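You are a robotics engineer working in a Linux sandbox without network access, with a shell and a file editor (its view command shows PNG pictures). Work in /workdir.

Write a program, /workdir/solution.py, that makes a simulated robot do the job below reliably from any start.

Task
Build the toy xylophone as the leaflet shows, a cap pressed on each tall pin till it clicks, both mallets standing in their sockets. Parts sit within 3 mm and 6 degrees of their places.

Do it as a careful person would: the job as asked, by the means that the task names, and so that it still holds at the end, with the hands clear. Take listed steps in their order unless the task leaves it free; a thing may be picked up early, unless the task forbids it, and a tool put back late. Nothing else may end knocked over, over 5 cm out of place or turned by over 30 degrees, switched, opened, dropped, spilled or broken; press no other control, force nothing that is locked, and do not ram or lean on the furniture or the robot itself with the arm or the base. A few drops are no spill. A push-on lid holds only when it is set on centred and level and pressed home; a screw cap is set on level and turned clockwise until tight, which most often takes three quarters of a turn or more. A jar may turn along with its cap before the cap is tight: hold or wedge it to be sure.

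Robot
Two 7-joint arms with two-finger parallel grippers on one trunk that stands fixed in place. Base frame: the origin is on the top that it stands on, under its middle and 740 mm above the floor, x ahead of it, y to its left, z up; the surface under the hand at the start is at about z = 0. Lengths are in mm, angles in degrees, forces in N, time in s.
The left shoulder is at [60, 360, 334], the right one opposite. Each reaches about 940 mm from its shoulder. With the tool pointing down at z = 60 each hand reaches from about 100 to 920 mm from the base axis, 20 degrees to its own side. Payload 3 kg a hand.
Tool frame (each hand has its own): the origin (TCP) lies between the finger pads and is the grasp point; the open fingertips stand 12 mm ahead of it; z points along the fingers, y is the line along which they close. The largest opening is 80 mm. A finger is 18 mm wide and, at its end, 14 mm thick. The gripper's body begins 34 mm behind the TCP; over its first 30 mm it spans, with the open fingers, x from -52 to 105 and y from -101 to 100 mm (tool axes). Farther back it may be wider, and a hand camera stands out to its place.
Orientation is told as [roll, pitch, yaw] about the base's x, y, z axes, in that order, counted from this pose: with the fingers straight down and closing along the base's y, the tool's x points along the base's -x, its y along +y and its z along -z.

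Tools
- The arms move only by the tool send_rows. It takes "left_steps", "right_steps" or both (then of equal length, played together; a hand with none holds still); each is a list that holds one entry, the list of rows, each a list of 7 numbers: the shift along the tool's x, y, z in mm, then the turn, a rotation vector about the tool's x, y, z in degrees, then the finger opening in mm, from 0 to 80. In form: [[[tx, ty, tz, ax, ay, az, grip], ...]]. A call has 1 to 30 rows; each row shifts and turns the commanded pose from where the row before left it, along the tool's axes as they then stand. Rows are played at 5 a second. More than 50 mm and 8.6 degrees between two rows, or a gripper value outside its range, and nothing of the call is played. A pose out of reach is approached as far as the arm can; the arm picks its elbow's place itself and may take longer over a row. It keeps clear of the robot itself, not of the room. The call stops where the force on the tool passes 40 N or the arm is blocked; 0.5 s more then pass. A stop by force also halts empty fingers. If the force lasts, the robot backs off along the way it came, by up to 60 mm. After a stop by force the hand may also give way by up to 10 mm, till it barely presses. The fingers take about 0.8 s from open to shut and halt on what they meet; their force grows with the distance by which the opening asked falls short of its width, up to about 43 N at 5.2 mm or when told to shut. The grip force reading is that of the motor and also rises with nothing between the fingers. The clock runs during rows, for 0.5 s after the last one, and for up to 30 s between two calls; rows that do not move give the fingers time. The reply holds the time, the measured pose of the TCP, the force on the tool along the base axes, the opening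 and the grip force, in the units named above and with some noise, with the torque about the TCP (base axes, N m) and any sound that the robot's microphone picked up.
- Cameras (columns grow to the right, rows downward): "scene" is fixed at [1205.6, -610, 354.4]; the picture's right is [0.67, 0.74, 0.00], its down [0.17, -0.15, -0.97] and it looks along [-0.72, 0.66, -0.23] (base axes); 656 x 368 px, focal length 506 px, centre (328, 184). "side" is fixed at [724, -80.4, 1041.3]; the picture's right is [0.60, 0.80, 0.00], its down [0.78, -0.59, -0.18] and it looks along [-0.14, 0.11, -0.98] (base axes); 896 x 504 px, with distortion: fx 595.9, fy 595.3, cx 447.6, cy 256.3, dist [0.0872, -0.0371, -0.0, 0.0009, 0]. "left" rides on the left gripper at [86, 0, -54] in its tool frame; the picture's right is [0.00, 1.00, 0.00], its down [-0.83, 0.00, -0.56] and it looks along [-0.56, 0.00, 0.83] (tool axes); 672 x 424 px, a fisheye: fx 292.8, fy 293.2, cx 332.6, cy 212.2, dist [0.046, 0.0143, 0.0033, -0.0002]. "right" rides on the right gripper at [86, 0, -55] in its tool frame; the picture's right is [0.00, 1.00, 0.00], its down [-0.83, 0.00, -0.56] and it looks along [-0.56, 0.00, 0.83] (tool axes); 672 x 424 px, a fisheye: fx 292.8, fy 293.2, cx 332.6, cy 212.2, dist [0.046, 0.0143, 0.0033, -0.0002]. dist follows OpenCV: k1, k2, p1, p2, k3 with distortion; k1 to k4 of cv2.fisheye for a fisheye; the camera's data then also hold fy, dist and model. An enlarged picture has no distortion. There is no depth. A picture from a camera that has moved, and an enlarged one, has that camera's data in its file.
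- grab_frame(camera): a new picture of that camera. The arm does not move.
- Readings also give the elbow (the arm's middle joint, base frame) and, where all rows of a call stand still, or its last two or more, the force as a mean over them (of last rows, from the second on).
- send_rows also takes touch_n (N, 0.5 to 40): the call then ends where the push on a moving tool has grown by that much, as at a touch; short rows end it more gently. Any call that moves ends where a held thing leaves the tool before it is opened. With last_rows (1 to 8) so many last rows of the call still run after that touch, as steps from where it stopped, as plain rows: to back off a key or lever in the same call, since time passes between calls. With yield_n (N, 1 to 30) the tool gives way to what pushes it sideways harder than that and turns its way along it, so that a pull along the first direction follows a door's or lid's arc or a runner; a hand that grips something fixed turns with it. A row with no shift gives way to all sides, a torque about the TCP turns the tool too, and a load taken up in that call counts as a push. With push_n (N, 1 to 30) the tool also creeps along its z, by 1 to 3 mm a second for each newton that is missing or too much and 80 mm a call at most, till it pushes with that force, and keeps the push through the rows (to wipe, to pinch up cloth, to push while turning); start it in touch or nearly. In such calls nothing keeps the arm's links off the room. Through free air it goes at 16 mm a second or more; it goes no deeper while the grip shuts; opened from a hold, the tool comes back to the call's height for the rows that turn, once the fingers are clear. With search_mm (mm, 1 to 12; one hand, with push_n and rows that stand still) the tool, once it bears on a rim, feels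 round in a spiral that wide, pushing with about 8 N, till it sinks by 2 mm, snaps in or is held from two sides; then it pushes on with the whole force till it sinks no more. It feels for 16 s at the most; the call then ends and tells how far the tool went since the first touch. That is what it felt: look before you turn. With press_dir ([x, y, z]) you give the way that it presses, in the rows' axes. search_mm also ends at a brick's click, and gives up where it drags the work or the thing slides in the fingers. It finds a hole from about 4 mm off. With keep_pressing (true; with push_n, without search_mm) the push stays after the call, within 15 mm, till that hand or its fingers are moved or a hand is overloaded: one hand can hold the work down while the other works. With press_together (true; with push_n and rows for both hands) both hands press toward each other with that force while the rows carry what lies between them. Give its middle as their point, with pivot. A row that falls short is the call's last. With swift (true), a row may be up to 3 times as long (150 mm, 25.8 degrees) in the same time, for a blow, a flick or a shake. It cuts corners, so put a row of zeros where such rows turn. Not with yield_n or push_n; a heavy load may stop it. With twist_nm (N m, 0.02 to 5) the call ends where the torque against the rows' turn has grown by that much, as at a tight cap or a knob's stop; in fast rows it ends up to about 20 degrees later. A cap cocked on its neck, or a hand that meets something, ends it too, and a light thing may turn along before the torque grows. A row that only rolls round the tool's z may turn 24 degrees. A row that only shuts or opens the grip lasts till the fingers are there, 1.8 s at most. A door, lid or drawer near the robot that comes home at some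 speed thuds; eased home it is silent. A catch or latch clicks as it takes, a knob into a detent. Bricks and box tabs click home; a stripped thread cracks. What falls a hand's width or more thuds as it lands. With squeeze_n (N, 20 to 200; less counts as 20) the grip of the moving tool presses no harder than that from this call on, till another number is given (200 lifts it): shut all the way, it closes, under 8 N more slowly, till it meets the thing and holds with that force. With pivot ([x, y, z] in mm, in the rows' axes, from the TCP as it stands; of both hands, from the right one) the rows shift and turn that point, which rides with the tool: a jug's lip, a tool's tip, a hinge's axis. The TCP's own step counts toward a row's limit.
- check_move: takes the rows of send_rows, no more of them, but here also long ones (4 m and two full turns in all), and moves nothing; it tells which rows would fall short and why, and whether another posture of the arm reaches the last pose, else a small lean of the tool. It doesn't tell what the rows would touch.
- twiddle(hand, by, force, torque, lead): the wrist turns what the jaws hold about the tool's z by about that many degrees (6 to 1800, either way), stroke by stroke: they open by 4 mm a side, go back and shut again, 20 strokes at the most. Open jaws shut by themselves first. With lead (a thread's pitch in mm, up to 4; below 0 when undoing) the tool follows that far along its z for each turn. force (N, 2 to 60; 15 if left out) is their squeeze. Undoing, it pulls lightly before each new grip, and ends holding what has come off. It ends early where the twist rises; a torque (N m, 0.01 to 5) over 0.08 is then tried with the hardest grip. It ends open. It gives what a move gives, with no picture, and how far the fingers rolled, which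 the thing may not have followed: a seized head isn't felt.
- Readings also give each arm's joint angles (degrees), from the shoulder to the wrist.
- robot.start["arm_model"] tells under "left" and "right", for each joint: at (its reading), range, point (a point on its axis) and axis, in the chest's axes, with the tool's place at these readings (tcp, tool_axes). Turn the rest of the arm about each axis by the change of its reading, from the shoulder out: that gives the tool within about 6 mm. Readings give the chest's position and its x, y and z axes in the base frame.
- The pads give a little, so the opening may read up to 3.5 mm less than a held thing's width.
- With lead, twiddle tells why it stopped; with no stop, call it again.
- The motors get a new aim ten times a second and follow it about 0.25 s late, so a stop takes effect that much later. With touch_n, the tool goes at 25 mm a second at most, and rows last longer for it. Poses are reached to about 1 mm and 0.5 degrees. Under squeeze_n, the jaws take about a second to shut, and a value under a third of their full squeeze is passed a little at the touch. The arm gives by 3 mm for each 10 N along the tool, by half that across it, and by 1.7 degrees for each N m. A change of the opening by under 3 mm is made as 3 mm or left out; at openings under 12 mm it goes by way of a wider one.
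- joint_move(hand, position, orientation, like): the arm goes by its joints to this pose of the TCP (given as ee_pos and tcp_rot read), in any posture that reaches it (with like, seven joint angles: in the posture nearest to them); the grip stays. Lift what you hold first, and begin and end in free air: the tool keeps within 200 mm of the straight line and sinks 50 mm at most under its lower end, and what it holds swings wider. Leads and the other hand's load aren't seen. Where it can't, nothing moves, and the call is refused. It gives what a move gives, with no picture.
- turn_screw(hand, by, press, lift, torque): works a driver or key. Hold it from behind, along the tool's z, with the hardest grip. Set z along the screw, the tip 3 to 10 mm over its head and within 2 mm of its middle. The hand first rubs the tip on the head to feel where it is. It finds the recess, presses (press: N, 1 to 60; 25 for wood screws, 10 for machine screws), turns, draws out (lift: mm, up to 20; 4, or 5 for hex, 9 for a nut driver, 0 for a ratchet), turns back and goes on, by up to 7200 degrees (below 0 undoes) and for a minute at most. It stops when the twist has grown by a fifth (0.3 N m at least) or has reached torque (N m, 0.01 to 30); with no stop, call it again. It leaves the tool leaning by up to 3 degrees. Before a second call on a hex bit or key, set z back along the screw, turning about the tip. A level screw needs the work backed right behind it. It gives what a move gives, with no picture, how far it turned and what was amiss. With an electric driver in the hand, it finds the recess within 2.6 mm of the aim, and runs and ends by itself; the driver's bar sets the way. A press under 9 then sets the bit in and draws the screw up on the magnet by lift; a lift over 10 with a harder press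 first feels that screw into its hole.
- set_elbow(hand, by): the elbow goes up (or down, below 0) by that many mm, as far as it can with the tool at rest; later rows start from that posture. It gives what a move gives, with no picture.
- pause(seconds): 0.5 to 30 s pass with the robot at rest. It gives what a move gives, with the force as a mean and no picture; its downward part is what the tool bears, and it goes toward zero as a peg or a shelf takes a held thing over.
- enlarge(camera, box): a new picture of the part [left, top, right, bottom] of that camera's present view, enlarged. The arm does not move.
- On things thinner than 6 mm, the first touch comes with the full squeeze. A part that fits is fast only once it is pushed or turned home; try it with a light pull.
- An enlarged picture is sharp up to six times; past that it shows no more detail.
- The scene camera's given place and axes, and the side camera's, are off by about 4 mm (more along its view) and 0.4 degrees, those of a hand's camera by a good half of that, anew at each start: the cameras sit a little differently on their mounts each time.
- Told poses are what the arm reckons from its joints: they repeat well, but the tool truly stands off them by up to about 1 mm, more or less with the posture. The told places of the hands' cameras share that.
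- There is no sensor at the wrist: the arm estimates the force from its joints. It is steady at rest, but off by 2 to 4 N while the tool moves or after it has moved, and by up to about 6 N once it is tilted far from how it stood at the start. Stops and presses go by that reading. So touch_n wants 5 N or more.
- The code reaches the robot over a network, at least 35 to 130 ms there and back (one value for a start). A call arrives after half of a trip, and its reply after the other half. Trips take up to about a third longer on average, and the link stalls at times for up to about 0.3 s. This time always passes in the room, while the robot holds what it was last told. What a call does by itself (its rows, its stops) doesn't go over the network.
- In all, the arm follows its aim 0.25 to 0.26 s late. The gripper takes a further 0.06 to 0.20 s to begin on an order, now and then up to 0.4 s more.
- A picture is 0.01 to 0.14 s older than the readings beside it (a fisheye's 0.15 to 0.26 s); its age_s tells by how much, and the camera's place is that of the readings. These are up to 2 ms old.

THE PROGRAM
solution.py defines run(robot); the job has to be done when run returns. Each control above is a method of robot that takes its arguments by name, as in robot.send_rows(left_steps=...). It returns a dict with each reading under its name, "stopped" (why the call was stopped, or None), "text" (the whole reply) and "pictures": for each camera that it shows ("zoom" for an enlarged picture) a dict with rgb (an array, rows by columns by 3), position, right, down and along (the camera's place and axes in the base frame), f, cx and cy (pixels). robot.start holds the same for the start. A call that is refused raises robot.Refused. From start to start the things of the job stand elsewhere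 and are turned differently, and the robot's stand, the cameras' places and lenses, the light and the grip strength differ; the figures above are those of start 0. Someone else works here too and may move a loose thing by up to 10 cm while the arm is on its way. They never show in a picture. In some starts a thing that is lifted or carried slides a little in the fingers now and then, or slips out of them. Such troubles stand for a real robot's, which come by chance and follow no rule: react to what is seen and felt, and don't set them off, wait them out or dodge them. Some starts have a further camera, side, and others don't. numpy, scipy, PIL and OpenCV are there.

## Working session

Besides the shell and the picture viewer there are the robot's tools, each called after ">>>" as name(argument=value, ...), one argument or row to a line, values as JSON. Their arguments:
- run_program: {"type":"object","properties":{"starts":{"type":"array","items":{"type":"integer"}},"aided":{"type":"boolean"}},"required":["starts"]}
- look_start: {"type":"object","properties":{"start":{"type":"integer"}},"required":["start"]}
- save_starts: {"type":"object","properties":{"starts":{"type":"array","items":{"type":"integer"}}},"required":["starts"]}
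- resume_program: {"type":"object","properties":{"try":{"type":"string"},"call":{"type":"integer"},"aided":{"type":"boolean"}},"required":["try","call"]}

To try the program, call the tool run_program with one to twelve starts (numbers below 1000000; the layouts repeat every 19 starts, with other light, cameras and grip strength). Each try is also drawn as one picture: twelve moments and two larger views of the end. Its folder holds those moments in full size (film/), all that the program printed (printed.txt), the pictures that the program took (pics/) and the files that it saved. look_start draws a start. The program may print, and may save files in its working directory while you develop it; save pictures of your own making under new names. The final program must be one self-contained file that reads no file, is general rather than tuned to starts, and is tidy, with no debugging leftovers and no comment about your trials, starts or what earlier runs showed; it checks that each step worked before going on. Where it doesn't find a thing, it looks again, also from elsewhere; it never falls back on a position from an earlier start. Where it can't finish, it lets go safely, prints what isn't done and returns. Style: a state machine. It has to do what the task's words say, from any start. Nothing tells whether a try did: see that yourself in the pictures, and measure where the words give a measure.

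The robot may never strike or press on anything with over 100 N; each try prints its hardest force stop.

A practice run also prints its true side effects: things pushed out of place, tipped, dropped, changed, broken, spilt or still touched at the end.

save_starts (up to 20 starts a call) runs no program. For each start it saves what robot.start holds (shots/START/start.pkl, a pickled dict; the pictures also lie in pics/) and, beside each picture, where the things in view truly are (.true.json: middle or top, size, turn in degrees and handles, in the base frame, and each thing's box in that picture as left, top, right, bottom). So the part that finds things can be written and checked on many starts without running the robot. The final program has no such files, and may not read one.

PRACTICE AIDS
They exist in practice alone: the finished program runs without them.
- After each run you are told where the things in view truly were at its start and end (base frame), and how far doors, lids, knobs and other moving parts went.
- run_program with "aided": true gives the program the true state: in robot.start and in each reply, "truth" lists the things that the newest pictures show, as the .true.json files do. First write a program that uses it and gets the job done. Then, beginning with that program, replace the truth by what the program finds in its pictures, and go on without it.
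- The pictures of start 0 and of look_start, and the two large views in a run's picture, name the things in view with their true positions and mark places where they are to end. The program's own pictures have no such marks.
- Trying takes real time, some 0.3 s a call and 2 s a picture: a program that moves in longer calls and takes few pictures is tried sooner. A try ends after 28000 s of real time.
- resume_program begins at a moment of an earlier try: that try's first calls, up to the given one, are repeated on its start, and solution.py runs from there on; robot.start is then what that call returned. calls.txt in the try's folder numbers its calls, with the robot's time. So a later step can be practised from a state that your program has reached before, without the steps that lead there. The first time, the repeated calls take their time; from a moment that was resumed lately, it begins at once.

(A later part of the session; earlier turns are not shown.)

```bash
cd /workdir; sed -n 10,30p src/d_parts.py; cat src/e_scene.py src/f_arm.py
```

```text
    """A loose or seated part. A grip is the pose of the tool in the part's axes.

    Each kind tells its `solids` as pictures show them (and `details` that only close-ups show), a `cloud` of points
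    to keep clear of, its `grips` with what speaks against each, how it lies on the table, and how to find it there.
    `on_table`, `in_hand` and `slipped` are its freedoms in a fit, and `least_merit` is that of a close fit when it lies flat.
    A `doubtful` part may have fallen and lie anyhow; once it is `examined`, its pose is known from several views.
    """
    details = []
    slips = list(itertools.product((0, -6, 6), (0,), (0, -7, 7, -15, 15)))

    def __init__(self, pose=None):
        self.pose, self.doubtful, self.examined = pose or self.lying(0, 0, 0), False, False

    def at(self, pose):
        """A part of the same kind in another place."""
        other = copy.copy(self)
        other.pose, other.doubtful, other.examined = pose, False, False
        return other

    def covers(self):
        return [solid.at(self.pose) for solid in self.solids if solid.layer != MARK]
# ---------------------------------------------------------------- what is known of the table


class Scene:
    """The frame, the leaflet's stand and the parts, as last seen."""

    def __init__(self):
        self.steps, self.loose = leaflet_steps(), []
        self.frame = self.leaflet = None
        self.frame_cloud, self.leaflet_cloud = frame_cloud(), leaflet_cloud(12) + (6, 0, 0)
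        self.trodden = np.zeros((0, 2))

    def seated(self, kind=Part):
        return [step for step in self.steps if step.done and isinstance(step.part, kind)]

    def seated_solids(self, kind):
        """In the frame's axes."""
        return [solid.at(step.seat) for step in self.seated(kind) for solid in step.part.solids if solid.layer != MARK]

    def covers(self, kind=Part):
        """What may hide other things: the leaflet and the seated parts of a kind."""
        leaflet = [leaflet_solid().at(self.leaflet)] if self.leaflet else []
        return leaflet + [solid.at(self.frame) for solid in self.seated_solids(kind)]

    def obstacles(self, without=None):
        clouds = [part.pose(part.cloud) for part in self.loose if part is not without]
        if self.leaflet:
            clouds.append(self.leaflet(self.leaflet_cloud))
        if self.frame:
            clouds += [self.frame(self.frame_cloud), *((self.frame @ s.seat)(s.part.cloud) for s in self.seated())]
        return np.vstack([np.zeros((0, 3)), *clouds])

    def forget(self, part):
        self.loose = [other for other in self.loose if other is not part]

    def on_table(self, points):
        """Whether points lie within the part of the table on which things have been seen."""
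        hull = cv2.convexHull(self.trodden.astype(np.float32))
        return all(cv2.pointPolygonTest(hull, (float(x), float(y)), False) >= 0 for x, y in points[:, :2])

    def note_table(self):
        clouds = [part.pose(part.cloud) for part in self.loose if not isinstance(part, Cap)] + [self.frame(self.frame_cloud)]
        self.trodden = np.vstack([self.trodden, *(cloud[:, :2] for cloud in clouds)])

    def frame_solids(self, fine):
        bars = {step.part.colour for step in self.seated(Bar)}
        capped = len(self.seated(Cap))
        solids = rail_solids() + [bore_solid(n) for n in range(len(self.seated(Mallet)), len(SOCKETS))]
        if fine:
            solids += [pin for n, c in enumerate(BARS) for pin in pin_solids(c, c in bars)[n < capped:]]
        return solids + self.seated_solids(Bar)

    def find_frame(self, view, centre, half):
        """The best fit of the frame, with what it carries by now, anywhere in a square."""
        bars = [(s.look, [s.points[[1, 3, 7, 5], :2]], 1 / len(BARS)) for s in self.seated_solids(Bar)]
        rails = [solid.points[[1, 3, 7, 5], :2] for solid in rail_solids()]
        beside = [rail + (0, side * 17) for rail in rails for side in (-1, 1)]
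        ends = [rectangle(x - 8, x + 8, -50, 50) for x in (-158, 158)]
        patches = [("felt", rails, 1.0), ("felt", beside, -0.8), ("felt", ends, -0.3), *bars]
        covers = self.covers(())
        matches = Plan([view], centre, half, 170, RAIL_TOP + 4 * bool(bars), 3.0, covers).matches(patches, range(0, 360, 3), 0.25, 100)
        best = best_fit(fit([view], self.frame_solids(False), upright(*pose.p[:2], 0, pose.yaw + flip), ON_TABLE,
                            (8, 5, 3, 2), covers) for pose in matches[:2] for flip in (0, 180))
        return best if best and best.quality > 0.55 and best.length > 400 else None

    def track_frame(self, views, covers=()):
        """Measures the frame near where it was. Returns whether it is still there.

        The rails tell little about a shift along them, so the pins are tried at several such shifts.
        """
        covers, solids = [*covers, *self.covers((Cap, Mallet))], self.frame_solids(True)

        def refined(pose):
            return fit(views, solids, pose, (3, 3, 0, 0, 0, 2), (2.5, 1.5, 1, 0.8), covers)

        best = refined(self.frame)
        if best.support < 0.68 or best.pose.distance(self.frame) > 1.8:
            rough = fit(views, self.frame_solids(False), self.frame, (0.3, 20, 0, 0, 0, 20), (6, 3), covers).pose
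            starts = [best.pose] + [rough.nudged(x=x) for x in (-7, -3.5, 0, 3.5, 7)]
            best = refined(max(map(refined, starts), key=lambda f: f.support).pose)
        if best.support < 0.52 or best.length < 150:
            return False
        self.frame = best.pose
        return True

    def refind_frame(self, view, covers):
        """Looks for the frame farther around where it was. Returns whether it is found."""
        found = self.find_frame(view, self.frame.p, 160)
        if found:
            self.frame = found.pose
        return bool(found) and self.track_frame([view], covers)

    @staticmethod
    def find_leaflet(view, centre, half):
        side = LEAFLET_WIDTH / 2
        front, ends = rectangle(3, 20, -side, side), [rectangle(-12, 0, y - 15, y + 15) for y in (-side - 20, side + 20)]
        patches = [("grey", [rectangle(-25, -2, -side, side)], 1.0), ("wood", [front], 0.5), ("grey", [front], -0.5),
                   ("grey", ends, -0.4)]
        matches = Plan([view], centre, half, 100, 0.0, 5.0).matches(patches, range(0, 360, 3), 0.7, 60)
        best = best_fit(fit([view], [leaflet_solid()], pose, (40, 40, 0, 0, 0, 10), (30, 20, 10, 5, 3))
                        for pose in matches[:3] if pose.inverse(view.camera.p)[0] > 0)
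        return best if best and best.quality > 0.45 and best.fill > 0.8 else None

    def note(self, new):
        """Enters a part in place of the entry that it had before."""
        apart = np.inf if isinstance(new, Bar) else 15
        self.loose = [old for old in self.loose if not (old.like(new) and old.pose.distance(new.pose) < apart)] + [new]

    def scan(self, view, centre, half):
        """Brings the list of loose parts up to date for a square of the table. Returns those that it saw."""
        mask, cell = view.without(self.covers((Cap, Mallet))), 2.0 if half < 200 else 2.5
        self.loose = [part for part in self.loose if not self.is_gone(part, view, mask)]
        seen = [part for part in self.loose if part.examined or part.doubtful]
        covers = self.covers() + [solid for part in seen for solid in part.covers()]
        plan = Plan([view], centre, half, 85, BAR_HEIGHT, cell, covers)
        for kind in {step.part.name: step.part for step in self.steps if not step.done}.values():
            if isinstance(kind, Mallet):
                covers += [s for part in self.loose if part.name == "red bar" for s in part.covers()]
                plan = Plan([view], centre, half, 30, BALL_RADIUS, cell, covers)
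            for new in kind.find(view, plan, covers):
                self.note(new)
                seen.append(new)
        return seen

    def find_fallen(self, kind, views, centre, half):
        """Enters the parts of a kind that several views agree on, at any height and however they lie. Returns them."""
        others = [part for part in self.loose if part.like(kind) and not isinstance(part, Bar)]
        covers, fits, found = self.covers((Cap, Mallet)) + [solid for part in others for solid in part.covers()], [], []
        for height in steps(8, 60, 13) if len(views) > 1 else ():
            plan = Plan(views, centre, half, 85, height, 2.0 if half < 300 else 3.0, covers)
            fits += filter(None, (kind.locate(views, pose, covers) for pose in kind.matches(plan)))
        for pose in (f.pose for f in sorted(fits, key=lambda f: -f.evidence) if f.pose.p[2] > 2):
            in_line = any(angle_between(pose.p - v.camera.p, part.pose.p - v.camera.p) < 2.5 for v in views for part in found)
            if not in_line and not (found and isinstance(kind, Bar)):
                found.append(kind.at(pose))
                self.note(found[-1])
        return found

    @staticmethod
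    def is_gone(part, view, mask):
        """Whether the picture shows the part's place and nothing of the part there."""
        marks = part.pose(part.marks)
        if not view.sees(marks, mask).all() or part.pose.distance(view.camera) > 450:
            return False
        look = part.solids[0].look
        return likeness(sample(view.rgb, view.pixels(marks)[None]), "grey" if look == "white" else look).mean() < 0.1


# ---------------------------------------------------------------- the arms

UPPER_ARM, FOREARM, WRIST_OFFSET, WRIST_BACK = 326.6, 392.8, 88.0, 207.0
ROW_SHIFT, ROW_TURN, MOST_ROWS = 40.0, 8.0, 30
CLOSE_UP = (186, 80, 486, 380)


class Trouble(Exception):
    """Something did not go as meant; the state machine recovers and tries again."""


class Arm:
    """One arm with its hand and camera. Every move starts from the pose that was last measured."""

    def __init__(self, robot, name, report):
        self.robot, self.name, self.report = robot, name, report
        self.side = 1 if name == "left" else -1
        self.shoulder = np.add(robot.start["chest position"], robot.start["arm_model"][name]["point"][0])
        self.park = pointing_down(380, 620 * self.side, 450, 30 * self.side)
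        self.mount, self.heard = Pose(), []
        self.part = self.grip = None
        self.read(robot.start)
        self.asked = float(np.clip(self.opening, 0, 80))

    def read(self, reply):
        spin = Rotation.from_euler("xyz", reply[f"{self.name}_tcp_rot"], degrees=True).as_matrix()
        self.pose = Pose(reply[f"{self.name}_ee_pos"], spin @ DOWN)
        self.opening, self.elbow = reply[f"{self.name}_grip_width"], np.array(reply[f"{self.name}_elbow"])

    def held_pose(self):
        return self.pose @ self.grip.inverse

    def has_lost_part(self):
        return self.part is not None and self.opening < 6

    def holds_by_end(self):
        """Whether a mallet hangs from the hand, along the fingers."""
        return isinstance(self.part, Mallet) and self.part.hangs(self.grip)

    def height_over(self, tool):
        return float(self.pose.p[2] - tool.p[2])

    def heard_click(self):
        return any("snap" in sound or "click" in sound for sound in self.heard)

    def posture(self, tool):
        """Elbow, wrist and the last joint's angle for a tool pose, with the elbow up."""
        z, outward = tool.R[:, 2], unit((tool.p - self.shoulder) * (1, 1, 0))
        forearm = outward
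        for _ in range(3):
            offset = unit(forearm - z * (forearm @ z))
            wrist = tool.p - WRIST_BACK * z - WRIST_OFFSET * offset
            reach, line = np.linalg.norm(wrist - self.shoulder), unit(wrist - self.shoulder)
            along = (UPPER_ARM ** 2 - FOREARM ** 2 + reach ** 2) / (2 * reach)
            elbow = self.shoulder + along * line + np.sqrt(max(UPPER_ARM ** 2 - along ** 2, 0)) * unit(UP - line * line[2])
            forearm = unit(wrist - elbow) + 0.4 * outward
        return elbow, wrist, wrap(self.side * heading(-offset @ tool.R) + 45) - 45

    def stretch(self, tool):
        return float(np.linalg.norm(self.posture(tool)[1] - self.shoulder))

    def path(self, start, goal, via=(), spacing=ROW_SHIFT):
        """Poses a row apart, through the points `via`, turning the way round that the last joint allows."""
        axis = np.cross(start.R[:, 2], goal.R[:, 2])
        swing = unit(axis) * angle_between(start.R[:, 2], goal.R[:, 2])
        twist = heading(((turn(*swing) @ start.R).T @ goal.R)[:, 0])
        sweep = wrap(heading(goal.p - self.shoulder) - heading(start.p - self.shoulder))
        meant = -sweep - self.side * (self.posture(goal)[2] - self.posture(start)[2])
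        twist += 360 * round((meant - twist) / 360)
        corners = np.array([start.p, *via, goal.p])
        ends = np.cumsum([0, *np.linalg.norm(np.diff(corners, axis=0), axis=1) + 1e-6])
        count = int(np.ceil(max(ends[-1] / spacing, (abs(twist) + np.linalg.norm(swing)) / ROW_TURN)))
        return [Pose([np.interp(t * ends[-1], ends, c) for c in corners.T], turn(*swing * t) @ start.R @ turn(z=twist * t))
                for t in np.linspace(0, 1, count + 1)]

    @staticmethod
    def rows(path, opening):
        moves = [a.inverse @ b for a, b in zip(path, path[1:])]
        return [[*map(float, move.p), *map(float, turn_of(move.R)), float(opening)] for move in moves]

    def rehearse(self, path):
        """What the robot says of a path: whether it reaches every pose without meeting itself."""
        path = [path[i] for i in np.unique(np.linspace(0, len(path) - 1, MOST_ROWS).round().astype(int))]
        return self.robot.check_move(**{f"{self.name}_steps": [self.rows(path, self.asked)]})["text"]

    def send(self, rows, **options):
        """Plays rows and returns why they were stopped, if they were."""
        for first in range(0, len(rows), MOST_ROWS):
            reply = self.robot.send_rows(**{f"{self.name}_steps": [rows[first:first + MOST_ROWS]]}, **options)
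            self.report(reply)
            self.heard += [line for line in reply["text"].splitlines() if line.startswith("heard")]
            if self.has_lost_part():
                raise Trouble(f"the {self.part.name} is no longer in the {self.name} hand")
            if reply["stopped"]:
                return reply["stopped"]
        return None

    def rest(self, count):
        return [[0.0] * 6 + [self.asked]] * count

    def follow(self, path, rest=1):
        stopped = self.send(self.rows(path, self.asked) + self.rest(rest))
        if stopped:
            raise Trouble(stopped)

    def move(self, goal, spacing=ROW_SHIFT):
        self.follow(self.path(self.pose, goal, spacing=spacing))

    def settle(self, goal):
        """Comes down on a pose in shrinking steps, each of which corrects the one before."""
        for above in (4.0, 1.5):
            if self.pose.p[2] > goal.p[2] + above:
                self.move(goal.raised(above), 12)
        for _ in range(4):
            self.move(goal, 12)
            error = goal.inverse @ self.pose
            if np.abs(error.p[:2]).max() < 0.35 and np.abs(turn_of(error.R)).max() < 0.3:
                return
        if self.pose.distance(goal) > 2.5:
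            raise Trouble("the hand does not get to its place")

    def feel(self, goal, force, spacing=3.0):
        """Goes slowly to a pose unless it meets this force, and then eases off. Returns the distance that is left."""
        self.send(self.rows(self.path(self.pose, goal, spacing=spacing), self.asked), touch_n=force)
        return float((goal.p - self.pose.p) @ self.pose.R[:, 2])

    def press(self, force, **options):
        self.send(self.rest(5), push_n=force, press_dir=[float(v) for v in -UP @ self.pose.R], **options)

    def set_fingers(self, opening):
        self.asked = float(opening)
        self.send(self.rest(2))

    def close_on(self, width):
        """Shuts the fingers. Returns whether something of this width is between them; if not, they open again."""
        before = self.asked
        self.set_fingers(0)
        held = width - 4.5 < self.opening < width + 1
        if not held:
            self.set_fingers(before)
        return held

    def let_go(self, opening):
        self.part = self.grip = None
        self.set_fingers(opening)

    def raise_elbow(self):
        if np.linalg.norm(self.elbow - self.posture(self.pose)[0]) > 50:
            self.report(self.robot.set_elbow(hand=self.name, by=150))

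    def look(self):
        return View(self.robot.grab_frame(camera=self.name)["pictures"][self.name], self.pose, self.opening, self.mount)

    def look_closely(self, window=CLOSE_UP):
        reply = self.robot.enlarge(camera=self.name, box=[int(v) for v in window])
        return View(reply["pictures"]["zoom"], self.pose, self.opening, self.mount)

    def zoom_in(self, view, place):
        """A close-up of a place in the view that was just taken."""
        half = min(36 * view.focal[0] / np.linalg.norm(place - view.camera.p), 150)
        middle = np.clip(view.pixels(place), half, np.subtract(view.clear.shape[::-1], half))
        return self.look_closely([*(middle - half), *(middle + half)])
```

```bash
cd /workdir; cat src/g_plan.py
```

```text
# ---------------------------------------------------------------- planning

TAKER_OPENING = 40.0
TAKER_CLOUD = np.vstack([box(*(steps(*span, 9) for span in spans)) for spans in finger_boxes(TAKER_OPENING) + HAND_BOXES[:2]])


def line_gap(points, a, b):
    along = np.clip((points - a) @ (b - a) / ((b - a) @ (b - a)), 0, 1)
    return float(np.linalg.norm(points - a - along[:, None] * (b - a), axis=1).min(initial=500))


def shortfall(value, wanted, unit_size):
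    return (max(wanted - value, 0) / unit_size) ** 2


@dataclass
class Reach:
    """A way to put a hand somewhere, and how much speaks against it."""
    cost: float
    arm: Arm
    tool: Pose
    opening: float
    part: Part = None
    grip: Pose = None


class Planner:
    """Weighs tool poses and paths against the things on the table and the reach of the arms."""

    def __init__(self, scene, arms):
        self.scene, self.arms = scene, arms
        bases = [lathe(*[(80, z) for z in steps(20, 380, 30)], centre=arm.shoulder[:2] - (4, 8 * arm.side)) for arm in arms]
        self.trunk = np.vstack([*bases, lathe(*[(55, z) for z in steps(10, 105, 20)])])
        self.refresh()

    def refresh(self, without=None):
        self.points = self.scene.obstacles(without)
        self.tall = self.points[self.points[:, 2] > 80]

    def gaps(self, arm, tool, opening):
        """The room around the fingers, the hand and the links behind it."""
        local, fingers = tool.inverse(self.points), finger_boxes(opening)
        elbow, wrist, _ = arm.posture(tool)
        flange, back = tool((0, 0, -130)), tool((0, 0, -240))
        links = min(line_gap(self.tall, a, b) - radius for a, b, radius in ((flange, back, 55), (back, wrist, 60), (wrist, elbow, 70)))
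        return (min(box_gap(local, fingers), lowest(tool, fingers) + 3),
                min(box_gap(local, HAND_BOXES), lowest(tool, HAND_BOXES)), min(links, wrist[2] - 60))

    def strain(self, arm, tool):
        """What speaks against a pose from the arm's side alone."""
        _, wrist, roll = arm.posture(tool)
        reach, off_centre = np.linalg.norm(wrist - arm.shoulder), abs(roll + 45)
        if not 170 < reach < 697 or off_centre > 148:
            return np.inf
        room, crossed_over = box_gap(tool.inverse(self.trunk), HAND_BOXES), arm.side * tool.p[1] < 0
        if crossed_over and room < 8:
            return np.inf
        return (shortfall(-reach, -640, 15) + shortfall(reach, 270, 20) + shortfall(-off_centre, -110, 15)
                + shortfall(room, 25, 10))

    def cost(self, arm, tool, opening):
        strain = self.strain(arm, tool)
        if strain == np.inf:
            return strain
        fingers, hand, links = self.gaps(arm, tool, opening)
        if fingers < -1 or hand < -5 or links < 0:
            return np.inf
        return strain + shortfall(fingers, 2.5, 0.7) + shortfall(hand, 8, 2) + shortfall(links, 30, 8)

    def jaws(self, width, tool):
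        """The opening, and the shift along it, that leave the most room on both sides of both fingertips."""
        local = tool.inverse(self.points)
        local = local[(np.abs(local) < 60).all(1)]
        choices = [(play, 0.0) for play in (6, 4, 2.5, 1.5, 1)] + [(play + 2, side * 2) for play in (2.5, 1.5, 1) for side in (-1, 1)]

        def room(choice):
            play, shift = choice
            return min(box_gap(local - (0, shift, 0), finger_boxes(width + 2 * play)), play - abs(shift)) + 0.01 * play

        play, shift = max(choices, key=room)
        return width + 2 * play, shift, play - abs(shift)

    def seating(self, arm, step, grip):
        """The ways in which an arm can bring a part that it holds by `grip` to its seat, best first."""
        seat, part, ways = self.scene.frame @ step.seat, step.part, []
        if isinstance(part, Bar):
            targets = [(seat.nudged(rz=yaw).nudged(rx=roll), (roll / 2.5) ** 2) for yaw in (0, 180) for roll in (0, -2, 2, -4, 4)]
            targets = [(t.raised(ON_RAILS + BAR_HEIGHT / 2 + 0.8 - fingertip_height(t @ grip)), c) for t, c in targets]
        else:
            axis = "rz" if isinstance(part, Cap) else "rx"
            targets = [(seat.nudged(**{axis: yaw}), 0.0) for yaw in range(0, 360, 15)]
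        opening = part.width_at(grip) + 8
        for target, effort in targets:
            tool = target @ grip
            effort += abs(arm.posture(tool)[2] - arm.posture(arm.pose)[2]) / 200
            ways.append(Reach(effort + self.cost(arm, tool, opening), arm, tool, opening, part, grip))
        return sorted((way for way in ways if way.cost < np.inf), key=lambda way: way.cost)

    def other(self, arm):
        return self.arms[arm is self.arms[0]]

    def onlooker(self, place):
        """The arm that has a place nearest to the middle of its reach."""
        return min(self.arms, key=lambda arm: abs(np.linalg.norm((place - arm.shoulder)[:2]) - 510))

    def onward_cost(self, arm, step, grip):
        """What speaks against seating a part without setting it down in between."""
        lean, effort = angle_between(grip.R[:, 2], -UP), 0.0
        if isinstance(step.part, Mallet):
            room = self.passing_room(grip)
            ways = self.seating(self.other(arm), step, Mallet.by_ball) if room > 4 and 60 < grip.p[0] < 112 else []
            effort = shortfall(room, 14, 4)
        elif isinstance(step.part, Cap):
            ways = self.seating(arm, step, grip) if lean < 7 and grip.p[2] < 15 else []
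        else:
            ways = self.seating(arm, step, grip) if lean < 16 and abs(grip.p[0]) < 32 and fingertip_height(grip) > -4.5 else []
        return effort + ways[0].cost if ways else np.inf

    @staticmethod
    def passing_room(grip):
        """The gap between a hand that holds a mallet by `grip` and one that takes it by the ball."""
        return box_gap((grip.inverse @ Mallet.by_ball.nudged(rz=90))(TAKER_CLOUD), HAND_BOXES)

    def pickups(self, step, parts):
        """Yields the ways to pick up one of these parts, best first, counting what it takes to seat it afterwards."""
        self.refresh()
        ideal = min(self.onward_cost(arm, step, step.part.grips()[0][0]) for arm in self.arms)
        ways = []
        for part in parts:
            self.refresh(part)
            for grip, effort in part.grips():
                tool, fits_in_hand = part.pose @ grip, box_gap(grip.inverse(part.cloud), HAND_BOXES) > 5
                arms = [arm for arm in self.arms if fits_in_hand and self.strain(arm, tool) < np.inf]
                if arms:
                    opening, shift, play = self.jaws(part.width_at(grip), tool)
                    tool = tool.nudged(y=shift)
                for arm in arms:
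                    cost = effort + self.cost(arm, tool, opening) + shortfall(play, 2.5, 0.7) + arm.pose.distance(tool) / 400
                    cost += abs(arm.posture(tool)[2] - arm.posture(arm.pose)[2]) / 200
                    if cost < np.inf:
                        ways.append((cost, len(ways), False, Reach(cost, arm, tool, opening, part, grip)))
        heapq.heapify(ways)
        while ways:
            cost, number, counted, way = heapq.heappop(ways)
            if counted:
                yield way
                continue
            self.refresh(way.part)
            onward = self.onward_cost(way.arm, step, way.grip) - min(ideal, 1e3)
            way.cost += min(onward, RELAY_COST)
            heapq.heappush(ways, (way.cost, number, True, way))

    def set_downs(self, arm, step):
        """Yields ways to lay the held part on a free place, first those from which it is best taken up again."""
        self.refresh()
        (release, rest), opening, ways = arm.part.release(arm.grip), arm.part.width_at(arm.grip) + 12, []
        things, rim = cKDTree(self.points[self.points[:, 2] < 80, :2]), rest(arm.part.cloud[::3])
        low, high = self.scene.trodden.min(0), self.scene.trodden.max(0)
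        for x, y, yaw in itertools.product(steps(low[0], high[0], 20), steps(low[1], high[1], 20), range(0, 360, 30)):
            place = upright(x, y, 0, yaw)
            room = things.query((x, y))[0] > 20 and things.query(place(rim)[:, :2])[0].min()
            if room > 12 and self.scene.on_table(place(rim[[0, -1]])):
                tool = place @ release
                strain = self.strain(arm, tool) + min(20, *(self.strain(self.other(arm), tool.nudged(rz=r)) for r in (0, 180)))
                cost = strain + shortfall(room, 35, 8) + arm.pose.distance(tool) / 200
                ways.append(Reach(cost, arm, tool, opening, arm.part.at(place @ rest)))
        spares = []
        for way in sorted(ways, key=lambda way: way.cost)[:150]:
            self.refresh()
            if len(spares) < 12 and self.cost(arm, way.tool, way.opening) < 15:
                onward = next(self.pickups(step, [way.part]), None)
                if onward and onward.cost < RELAY_COST:
                    yield way
                else:
                    spares.append((onward.cost if onward else np.inf, len(spares), way))
        yield from (way for _, _, way in sorted(spares))

    def hand_overs(self, giver):
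        """Poses of a mallet between the two hands, best first."""
        self.refresh()
        along, ways = unit((0, giver.side, -1)), []
        for x, y, z in itertools.product((460, 520, 580), (-150, -50, 50, 150), (205, 260, 330)):
            mallet = Pose((x, y, z), axes(along, (0, giver.side, 1)))
            taking = self.taking(mallet)
            cost = self.cost(giver, mallet @ giver.grip, 30) + self.cost(self.other(giver), taking, TAKER_OPENING) + z / 40
            room = np.linalg.norm(self.points - mallet((STICK_END, 0, 0)), axis=1).min()
            ways.append((cost + shortfall(room, 70, 10) + abs(x - 520) / 100 + abs(y - 50 * giver.side) / 200, len(ways), mallet))
        return [mallet for cost, _, mallet in sorted(ways) if cost < np.inf]

    @staticmethod
    def taking(mallet):
        """The tool pose that takes a mallet by its ball, the camera on the robot's side."""
        return Pose(mallet(Mallet.by_ball.p), axes((-1, 0, 0), mallet.R[:, 0]))

    def room(self, arm, tool):
        """The least gap around a travelling hand and what it holds."""
        fingers, hand, links = self.gaps(arm, tool, max(arm.opening, arm.asked))
        if not arm.part:
            return min(fingers, hand, links)
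        pose = tool @ arm.grip.inverse
        extents = [list(zip(s.points.min(0), s.points.max(0))) for s in arm.part.solids]
        return min(fingers, hand, links, box_gap(pose.inverse(self.points), extents), lowest(pose, extents))

    def routes(self, arm, goal):
        """Yields clear paths to a pose, the plainest first."""
        self.refresh()
        start = arm.pose
        needed = min(12.0, self.room(arm, start) - 1, self.room(arm, goal) - 1)
        nearest = min(215, arm.stretch(start) - 20, arm.stretch(goal) - 20)
        aside = self.scene.leaflet.R[:, 0] if self.scene.leaflet else np.array([1.0, 0, 0])
        low, top = sorted((start.p[2], goal.p[2]))
        for height, detour in itertools.product((None, top, max(top, low + 120), max(top, 340)), (0, 80, 160, 280)):
            a, b = (pose if height is None else pose.raised(height - pose.p[2]) for pose in (start, goal))
            path = arm.path(a, b, [(a.p + b.p) / 2 + detour * aside])
            if height is not None:
                path = arm.path(start, a) + path + arm.path(b, goal)
            within = all(nearest < arm.stretch(pose) < 705 for pose in path[1:])
            if within and all(self.room(arm, pose) >= needed for pose in path):
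                yield path
```

```bash
cd /workdir; sed -n 1,290p src/h_builder.py
```

```text
# ---------------------------------------------------------------- the state machine

WORK_AREA = (400.0, 0.0), 440.0
OUTLOOKS = [("left", (430, 270, 400, -90)), ("right", (450, -290, 400, 90)), ("right", (560, -60, 380, 150)),
            ("left", (560, 120, 380, -150)), ("left", (480, 100, 380, 0)), ("right", (480, -150, 380, 0)),
            ("left", (450, 100, 380, 60)), ("right", (450, -200, 380, -70))]
HOVER, LOW_LOOK, WIDE = 85.0, 28.0, 50.0
MOST_TROUBLES, MOST_SET_DOWNS = 12, 10


class Builder:
    """Each state is a method that does its work and returns the next state, or None at the end."""

    def __init__(self, robot):
        self.arms = [Arm(robot, name, self.take_readings) for name in ("left", "right")]
        self.scene = Scene()
        self.planner = Planner(self.scene, self.arms)
        self.step = self.way = self.last_seen = None
        self.arm, self.has_fallen = self.arms[0], False
        self.troubles = self.troubles_in_hold = self.inspections = 0

    def run(self):
        state = self.survey
        while state:
            try:
                state = state()
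            except Trouble as trouble:
                state = self.after(trouble)
        for step in self.scene.steps:
            if not step.done:
                print("Not done:", step.words)

    # ---- helpers

    def take_readings(self, reply):
        for arm in self.arms:
            arm.read(reply)

    def route(self, arm, goal, then=()):
        """A clear path to `goal` from which the poses `then` can be reached as well, or None."""
        onward = [pose for a, b in zip([goal, *then], then) for pose in arm.path(a, b)[1:]]
        for path in itertools.islice(self.planner.routes(arm, goal), 3):
            verdict = arm.rehearse(path + onward)
            if "fall short" not in verdict:
                return path
            if "no clear posture" in verdict or (onward and "fall short" not in arm.rehearse(path)):
                break
        return None

    def travel(self, arm, goal, then=()):
        """Takes a hand to a pose. Returns False, without moving, if there is no way."""
        path = self.route(arm, goal, then)
        if path:
            arm.follow(path)
            arm.raise_elbow()
            if arm.pose.distance(goal) > 4:
                arm.move(goal)
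        return bool(path)

    def engage(self, arm):
        """Makes `arm` the working arm and moves the other out of its way."""
        self.arm, other = arm, self.planner.other(arm)
        if other.pose.distance(other.park) > 20 and not self.travel(other, other.park):
            raise Trouble(f"the {other.name} arm finds no way to stand aside")

    def outlooks(self):
        """Yields views of the whole table from one place after another."""
        for name, place in OUTLOOKS:
            self.engage(next(arm for arm in self.arms if arm.name == name))
            self.arm.asked = 80.0
            if self.travel(self.arm, pointing_down(*place)):
                yield self.arm.look()

    def views_of(self, point, heights=(130, 190, 130, 190)):
        """Yields views of a place on the table by the working arm, from several sides."""
        arm = self.arm
        arm.asked = arm.asked if arm.part else 80.0
        outward = (np.asarray(point) - arm.shoulder) * (1, 1, 0)
        spot = arm.shoulder + unit(outward) * np.clip(np.linalg.norm(outward), 380, 640)
        turns = (-75, -25, 25, 75) if arm.side * heading(outward) < 0 else (75, 25, -25, -75)
        for height, by in zip(heights, turns):
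            for more in (0, 60, 160):
                if self.travel(arm, pointing_down(*spot[:2], height + more, heading(outward) + by - 15 * arm.side)):
                    yield arm.look()
                    break

    def candidates(self):
        return [part for part in self.scene.loose if part.like(self.step.part)]

    def held_covers(self, arm):
        return [solid.at(arm.held_pose()) for solid in arm.part.solids if solid.layer != MARK] if arm.part else []

    @staticmethod
    def measure_grip(arm):
        """Sees how the part sits between the fingers now."""
        pose = arm.held_pose()
        if isinstance(arm.part, Cap):
            pose = Pose(pose.p, axes(arm.pose.R[:, 0], pose.R[:, 2]))
        seen = arm.part.find_in_hand(arm.look_closely(), pose)
        if seen.support > 0.5:
            arm.grip = seen.pose.inverse @ arm.pose

    @staticmethod
    def measure_offer(giver, taker):
        """Sees, with the taker's camera, how the offered mallet sits in the giver's hand. Returns whether it was seen."""
        view, covers = taker.look_closely(), [solid.at(giver.pose) for solid in hand_solids(giver.opening)]
        pose, pinch = giver.held_pose(), giver.pose.nudged(z=4.5)
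        starts = [pinch.nudged(x=shift, ry=swing) @ pinch.inverse @ pose
                  for shift, swing in [(0, 0), (-14, 0), (14, 0), *((0, side * by) for by in (10, 20, 32, 45) for side in (-1, 1))]]
        ball = best_fit(fit([view], [Mallet.ball], start, (9, 1, 9, 0, 0, 0), (8, 4, 2, 1)) for start in starts)
        if ball.quality < 0.5:
            return False
        start = Pose(ball.pose.p, axes(pose.R[:, 1], pinch.p - ball.pose.p) @ axes((0, 1, 0), (1, 0, 0)).T)
        giver.grip = fit([view], Mallet.solids, start, (3, 1, 3, 0, 3, 0.5), (3, 1.5, 1), covers).pose.inverse @ giver.pose
        return True

    def frame_views(self):
        """Yields views in each of which the frame has just been measured: from where the hand is, then from around it."""
        arm, scene = self.arm, self.scene
        view = arm.look()
        if scene.track_frame([view], self.held_covers(arm)):
            yield view
        for view in self.views_of(scene.frame.p, (240,) * 4):
            if scene.track_frame([view], self.held_covers(arm)) or scene.refind_frame(view, self.held_covers(arm)):
                yield view

    def tick_off(self):
        self.step.done, self.last_seen, self.has_fallen = True, None, False
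        return self.choose

    def lay_down(self, arm):
        """Lays the held part on a free place of the table. Returns whether there was one.

        A mallet that hangs by its ball is stood on its end and tipped over, turning between the fingers.
        """
        for way in itertools.islice(self.planner.set_downs(arm, self.step), 12):
            descent = [way.tool.raised(by) for by in steps(10, 60, 15)[::-1]]
            if arm.holds_by_end():
                arc = [(1 - np.cos(t)) * way.part.pose.R[:, 0] + np.sin(t) * UP for t in np.radians(steps(4, 60, 5)[::-1])]
                descent = [Pose(way.tool.p + STICK_END * shift, way.tool.R) for shift in [arc[0] + 0.15 * UP, *arc]]
            if self.travel(arm, descent[0], [way.tool]):
                arm.follow([arm.pose, *descent[1:]])
                if arm.feel(way.tool, 6) > 2.5:
                    arm.feel(way.tool, 8)
                way.part.doubtful = arm.part.examined or self.troubles_in_hold > 0
                arm.let_go(way.opening)
                self.scene.loose.append(way.part)
                self.retreat(arm, HOVER)
                return True
        return False

    def retreat(self, arm, by):
        arm.move(arm.pose.raised(min(by, 15)), 8)
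        arm.move(arm.pose.raised(by - 15))

    # ---- states: getting to know the table

    def survey(self):
        """Finds the leaflet's stand and the frame."""
        for arm in self.arms:
            arm.move(arm.pose.raised(400 - arm.pose.p[2]))
        views, leaflets, frames = [], [], []
        for view in self.outlooks():
            views.append(view)
            leaflets += filter(None, [self.scene.find_leaflet(view, *WORK_AREA)])
            self.scene.leaflet = best_fit(leaflets).pose if leaflets else None
            frames += filter(None, [self.scene.find_frame(view, *WORK_AREA)])
            if len(views) >= 3 and leaflets and frames:
                break
        if not frames:
            print("The frame is nowhere to be seen.")
            return self.finish
        self.scene.frame = best_fit(frames).pose
        self.scene.scan(views[0], *WORK_AREA)
        self.scene.note_table()
        return self.calibrate

    def calibrate(self):
        """Learns where each camera truly sits on its hand from views of the frame."""
        scene = self.scene
        for arm in sorted(self.arms, key=lambda arm: arm is not self.arm):
            self.engage(arm)
            views = list(self.views_of(scene.frame.p))
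            found = best_fit(filter(None, (scene.find_frame(view, scene.frame.p, 120) for view in views[-1:])))
            frame = found.pose if found else scene.frame
            for fine, spans in ((False, (6, 4, 2.5)), (True, (1.5, 1, 0.8))):
                result = fit(views, scene.frame_solids(fine), frame, ON_TABLE, spans, scene.covers(), (3, 3, 4, 0.15, 0.15, 0.15))
                frame, arm.mount = result.pose, arm.mount @ result.mount
                for view in views:
                    view.camera = view.camera @ result.mount
            if result.support < 0.6 or len(views) < 3:
                arm.mount = Pose()
                raise Trouble(f"the {arm.name} camera's views of the frame do not agree")
            scene.frame = frame
            if scene.leaflet:
                near = fit(views, [leaflet_solid()], scene.leaflet, (10, 3, 0, 0, 0, 2), (12, 6, 3, 2))
                scene.leaflet = near.pose if near.quality > 0.6 and near.length > 200 else scene.leaflet
        return self.choose

    # ---- states: fetching a part

    def choose(self):
        """Takes the next step of the leaflet and brings a hand over a part for it."""
        self.step = next((s for s in self.scene.steps if not s.done), None)
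        if not self.step:
            return self.inspect
        if self.has_fallen:
            return self.search_fallen
        if not self.candidates():
            return self.search
        if any(part.doubtful for part in self.candidates()):
            return self.examine
        for self.way in itertools.islice(self.planner.pickups(self.step, self.candidates()), 300):
            self.engage(self.way.arm)
            self.arm.asked = WIDE
            if self.travel(self.arm, self.way.tool.raised(HOVER), [self.way.tool]):
                return self.aim
        self.scene.loose = [part for part in self.scene.loose if not part.like(self.step.part)]
        raise Trouble(f"no hand gets at the {self.step.part.name}")

    def search(self):
        """Looks for a part that is not where it was: first nearby, then over the whole table."""
        if self.last_seen is not None:
            for view in self.views_of(self.last_seen, (220,) * 4):
                self.scene.scan(view, self.last_seen, 220)
                if self.candidates():
                    return self.choose
        for view in self.outlooks():
            self.scene.scan(view, *WORK_AREA)
            if self.candidates():
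                return self.choose
        return self.search_fallen

    def search_fallen(self):
        """Looks for a part that may lie anyhow, on the table or on other things: nearby, about the frame, then everywhere."""
        scene, kind, self.has_fallen = self.scene, self.step.part, False
        wanted = sum(not step.done and step.part.like(kind) for step in scene.steps)
        squares = [(place, 220) for place in (self.last_seen, scene.frame.p) if place is not None] + [(WORK_AREA[0], 520)]
        for place, half in squares:
            if half < 300:
                self.engage(self.planner.onlooker(place))
            views = list(self.views_of(place, (220,) * 4) if half < 300 else itertools.islice(self.outlooks(), 4))
            any(scene.track_frame([view]) or scene.refind_frame(view, ()) for view in views)
            for view in views:
                scene.scan(view, place, half)
            for part in scene.find_fallen(kind, views, place, half):
                part.doubtful = True
            if len(self.candidates()) >= wanted:
                break
        if not self.candidates():
            print(f"No {kind.name} is to be seen.")
            return self.finish
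        return self.choose

    def examine(self):
        """Looks closely from four sides at a doubtful part, to learn how it lies."""
        scene, part = self.scene, next(part for part in self.candidates() if part.doubtful)
        place, small = part.pose.p, isinstance(part, Cap)
        self.engage(self.planner.onlooker(place))
        views = [self.arm.zoom_in(view, place) if small else view
                 for view in self.views_of(place, (place[2] + (105 if small else 135),) * 4)]
        scene.forget(part)
        self.last_seen, found = place, scene.find_fallen(part, views, place, 30 if small else 70)
        if not found:
            raise Trouble(f"no {part.name} is to be made out where one seemed to be")
        for part in found:
            part.examined = True
            if part.pose.distance(scene.frame @ self.step.seat) < 3:
                scene.forget(part)
                self.step.placed = True
        return self.check_seat if self.step.placed else self.choose

    def aim(self):
        """Looks at the part and its neighbours from above and settles on a grip."""
        self.last_seen = self.way.part.pose.p
        seen = self.scene.scan(self.arm.look(), self.last_seen, 130)
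        near = [part for part in self.candidates() if part in seen and np.linalg.norm(part.pose.p - self.last_seen) < 15]
        if not near:
            self.scene.forget(self.way.part)
            raise Trouble(f"the {self.step.part.name} is not where it was")
        for way in self.planner.pickups(self.step, near):
            if way.arm is self.arm and self.travel(self.arm, way.tool.raised(HOVER), [way.tool]):
                self.way = way
                return self.grasp
        raise Trouble(f"the {self.arm.name} hand finds no grip on the {self.step.part.name}")

    def grasp(self):
        """Looks once more from just above the part, then takes it and lifts it."""
        arm, way, part = self.arm, self.way, self.way.part
        arm.asked = way.opening
```

```bash
cd /workdir; sed -n 291,560p src/h_builder.py
```

```text
        arm.move(way.tool.raised(LOW_LOOK), 20)
        view = arm.look_closely() if isinstance(part, Cap) else arm.look()
        freedom = (3, 3, 3, 0, 0, 0) if part.examined else part.on_table
        seen = fit([view], part.solids + part.details, part.pose, freedom, (5, 3, 1.5, 1))
        if seen.merit < (0.4 if part.examined else part.least_merit):
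            part.doubtful = True
            raise Trouble(f"the {part.name} does not lie between the fingers as it should")
        tool, part.pose = seen.pose @ part.pose.inverse @ way.tool, seen.pose
        for shift in (0, 1, -1):
            arm.settle(tool.nudged(y=shift).raised(14))
            if arm.feel(tool.nudged(y=shift), 7) < 2.5:
                break
        else:
            part.doubtful = True
            raise Trouble(f"a finger touched something beside the {part.name}")
        if not arm.close_on(part.width_at(way.grip)):
            raise Trouble(f"the fingers did not close on the {part.name}")
        grip = part.pose.inverse @ arm.pose
        arm.part, arm.grip = part, Pose(grip.p - grip.R[:, 1] * (grip.p @ grip.R[:, 1]), grip.R)
        self.scene.forget(part)
        self.troubles_in_hold = 0
        arm.heard.clear()
        self.retreat(arm, 70)
        return self.deliver

    def deliver(self):
        """Decides where the held part goes: to its seat, to the other hand, or on the table for a better grip."""
        arm, step = self.arm, self.step
        if self.troubles_in_hold >= 4:
            return self.set_down
        if arm.holds_by_end():
            return self.seat_mallet
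        if not isinstance(arm.part, Mallet) and angle_between(arm.grip.R[:, 2], -UP) < 44:
            self.measure_grip(arm)
        self.planner.refresh()
        ideal = min(self.planner.onward_cost(a, step, step.part.grips()[0][0]) for a in self.arms)
        cost = self.planner.onward_cost(arm, step, arm.grip)
        if cost == np.inf or cost > ideal + RELAY_COST + 5:
            return self.set_down
        return {Bar: self.seat_bar, Cap: self.seat_cap, Mallet: self.hand_over}[type(arm.part)]

    def set_down(self):
        """Lays the held part on the table, to take it up anew."""
        if not self.lay_down(self.arm):
            raise Trouble(f"there is no place to set the {self.arm.part.name} down")
        self.step.set_downs += 1
        return self.choose if self.step.set_downs < MOST_SET_DOWNS else self.finish

    # ---- states: seating a part

    def line_up(self, lift):
        """Brings the held part `lift` above its seat, by what the camera shows of both. Returns the way in, or None."""
        arm, step = self.arm, self.step
        self.planner.refresh()
        for way in self.planner.seating(arm, step, arm.grip)[:12]:
            if self.travel(arm, way.tool.raised(lift + 10), [way.tool]):
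                break
        else:
            return None
        self.way, self.last_seen = way, way.tool.p
        target = self.scene.frame.inverse @ way.tool @ arm.grip.inverse
        for _ in range(4):
            self.measure_grip(arm)
            hover = arm.pose
            if not next(self.frame_views(), None):
                raise Trouble("the frame is not to be seen")
            before, way.tool = way.tool, self.scene.frame @ target @ arm.grip
            self.planner.refresh()
            if way.tool.distance(before) > 30 or self.planner.cost(arm, way.tool, way.opening) == np.inf:
                break
            if arm.pose.distance(hover) > 5 and not self.travel(arm, way.tool.raised(lift + 10)):
                break
            if way.tool.distance(before) < 3 and angle_between(way.tool.R[:, 2], before.R[:, 2]) < 2:
                arm.settle(way.tool.raised(lift))
                return way
            arm.move(way.tool.raised(lift + 10), 10)
        raise Trouble(f"the {arm.part.name} and its seat do not keep still")

    def leave_at_seat(self, opening):
        self.arm.let_go(opening)
        self.step.placed = True
        self.retreat(self.arm, 60)
        return self.check_seat

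    def seat_bar(self):
        """Threads the bar on its two pins and lets it slide down the last few mm, where the fingers have no room."""
        arm = self.arm
        lift = TALL_PIN_TOP + 2.5 - (RAIL_TOP + BAR_HEIGHT / 2 - fingertip_height(arm.grip) + 0.8)
        way = self.line_up(lift)
        if not way:
            return self.set_down
        if arm.feel(way.tool, 8) > 8 and self.step.troubles:
            arm.press(8, search_mm=3)
        if arm.held_pose().p[2] - BAR_HEIGHT / 2 > SHORT_PIN_TOP - 3.5:
            raise Trouble(f"the {arm.part.name} stands on a pin")
        return self.leave_at_seat(way.opening)

    def seat_cap(self):
        """Puts the cap on its pin and presses as hard as it can without sliding through the fingers."""
        arm = self.arm
        way = self.line_up(TALL_PIN_TOP + 2.5 - (CAP_SEAT - CAP_HEIGHT / 2))
        if not way:
            return self.set_down
        arm.feel(way.tool, 8)
        if 5 < arm.height_over(way.tool) < 8:
            arm.press(14)
        if arm.height_over(way.tool) > 5 and not arm.heard_click():
            arm.press(10, search_mm=3)
        if arm.height_over(way.tool) > 5 and not arm.heard_click():
            raise Trouble("the cap stands on its pin's tip")
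        if not arm.heard_click():
            arm.press(18)
        return self.leave_at_seat(way.opening)

    def hand_over(self):
        """One hand offers the mallet by its stick, the other takes it by the ball."""
        giver, taker, part = self.arm, self.planner.other(self.arm), self.arm.part
        for pose in self.planner.hand_overs(giver)[:8]:
            if self.travel(giver, pose @ giver.grip):
                break
        else:
            raise Trouble("the mallet cannot be offered")
        self.last_seen, taker.asked = pose.p, TAKER_OPENING
        away = self.planner.taking(pose).nudged(z=-70)
        if not self.travel(taker, away):
            raise Trouble("the other hand does not get to the mallet")
        for back in (25, 0):
            if not self.measure_offer(giver, taker) or self.planner.passing_room(giver.grip) < 2:
                taker.move(away)
                raise Trouble("the mallet's ball is not free to be taken")
            taker.move(self.planner.taking(giver.held_pose()).nudged(z=-back), 12)
        taker.move(self.planner.taking(giver.held_pose()), 12)
        if not taker.close_on(2 * BALL_RADIUS):
            taker.move(taker.pose.nudged(z=-70))
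            raise Trouble("the fingers did not close on the ball")
        taker.part, taker.grip = part, giver.held_pose().inverse @ taker.pose
        self.arm = taker
        giver.let_go(30)
        giver.move(giver.pose.nudged(z=-25), 10)
        giver.move(giver.pose.nudged(z=-45).raised(20))
        self.engage(taker)
        return self.seat_mallet

    def seat_mallet(self):
        """Lowers the mallet into its socket till it stands on the bottom."""
        arm = self.arm
        self.measure_grip(arm)
        way = self.line_up(SOCKET_TOP + 4 - PLATE_TOP)
        if not way:
            raise Trouble("the socket is out of reach")
        if arm.feel(way.tool.raised(-2), 7) > 15 and self.step.troubles:
            arm.press(8, search_mm=5)
        if arm.height_over(way.tool) > 6:
            raise Trouble("the mallet stands on its socket's rim")
        return self.leave_at_seat(way.opening + 6)

    # ---- states: making sure

    def check_seat(self):
        """Looks, if need be from several sides, whether the part is where it was left."""
        step = self.step
        for view in self.frame_views():
            offsets = step.part.offsets(view, self.scene.frame @ step.seat)
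            if offsets is None:
                continue
            if isinstance(step.part, Bar) and offsets[:, 2].max() > 2:
                return self.level_bar
            if isinstance(step.part, Cap) and not self.arm.heard_click():
                return self.click_cap
            return self.tick_off()
        step.placed, self.has_fallen = False, True
        raise Trouble(f"the {step.part.name} did not stay in its place")

    def push_with_fingertips(self, height, force):
        """Presses on the part that should stand `height` tall at its seat. Returns by how much it stays higher."""
        arm = self.arm
        top = self.scene.frame(self.step.seat.p) + height / 2 * UP
        tool = Pose(top + FINGER_TIP * UP, axes(self.way.tool.R[:, 0], -UP))
        arm.asked = 0.0
        if not self.travel(arm, tool.raised(45), [tool]):
            raise Trouble(f"the fingertips do not get at the {self.step.part.name}")
        arm.settle(tool.raised(14))
        arm.feel(tool.raised(-1), 7)
        arm.feel(arm.pose.raised(-24), force, 1.2)
        left = arm.height_over(tool)
        self.retreat(arm, 65)
        arm.set_fingers(WIDE)
        return left

    def level_bar(self):
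        """Presses down a bar that looks high, and feels its height."""
        if self.push_with_fingertips(BAR_HEIGHT, 10) > 2:
            raise Trouble(f"the {self.step.part.name} hangs on its pins")
        return self.tick_off()

    def click_cap(self):
        """Presses with the shut fingers on a cap that has not yet clicked."""
        for force in (25, 31):
            left = self.push_with_fingertips(CAP_HEIGHT, force)
            if self.arm.heard_click():
                return self.check_seat
            next(self.frame_views(), None)
        if left > 1:
            raise Trouble("the cap does not go down")
        print("No click was heard from", self.step.words)
        return self.tick_off()

    # ---- states: trouble and the end

    def after(self, trouble):
        """Counts a trouble and chooses between trying again and giving up."""
        print("Trouble:", trouble)
        counter = self.step or self
        counter.troubles += 1
        self.troubles_in_hold += 1
        if counter.troubles > MOST_TROUBLES + 3:
            return None
        return self.finish if counter.troubles > MOST_TROUBLES else self.recover

    def recover(self):
        """Gets the hands into free air and takes up the work where it stands."""
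        for arm in self.arms:
            if arm.has_lost_part():
                self.step.placed = bool(np.linalg.norm((arm.pose.p - self.scene.frame(self.step.seat.p))[:2]) < 60)
                self.last_seen, self.has_fallen = arm.pose.p, True
                arm.let_go(0)
            clear_height = 205 if arm.holds_by_end() else 95
            if arm.pose.p[2] < clear_height - 15:
                self.retreat(arm, clear_height - arm.pose.p[2])
        if not self.step:
            return self.survey
        self.engage(self.arm)
        if self.arm.part:
            return self.deliver
        if self.step.placed and not self.step.done:
            return self.check_seat
        self.arm.set_fingers(WIDE)
        self.scene.scan(self.arm.look(), self.arm.pose.p, 160)
        return self.choose

    def inspect(self):
        """Looks over the finished xylophone from several sides, and takes up again any step whose part is not there."""
        unseen, self.inspections = list(self.scene.steps), self.inspections + 1
        for view in self.frame_views():
            unseen = [step for step in unseen if step.part.offsets(view, self.scene.frame @ step.seat) is None]
            if not unseen:
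                return self.finish
        for step in unseen:
            step.done = step.placed = False
        return self.choose if self.inspections < 3 else self.finish

    def finish(self):
        """Puts down whatever is still held and takes both hands away."""
        for arm in sorted(self.arms, key=lambda arm: arm is not self.arm):
            if arm.has_lost_part():
                arm.let_go(0)
            if arm.part and not self.lay_down(arm):
                arm.feel(arm.pose.raised(-arm.pose.p[2]), 7, 5)
                arm.let_go(arm.opening + 12)
                self.retreat(arm, HOVER)
            arm.asked = 80.0
            self.travel(arm, arm.park)
        return None


def run(robot):
    Builder(robot).run()
```

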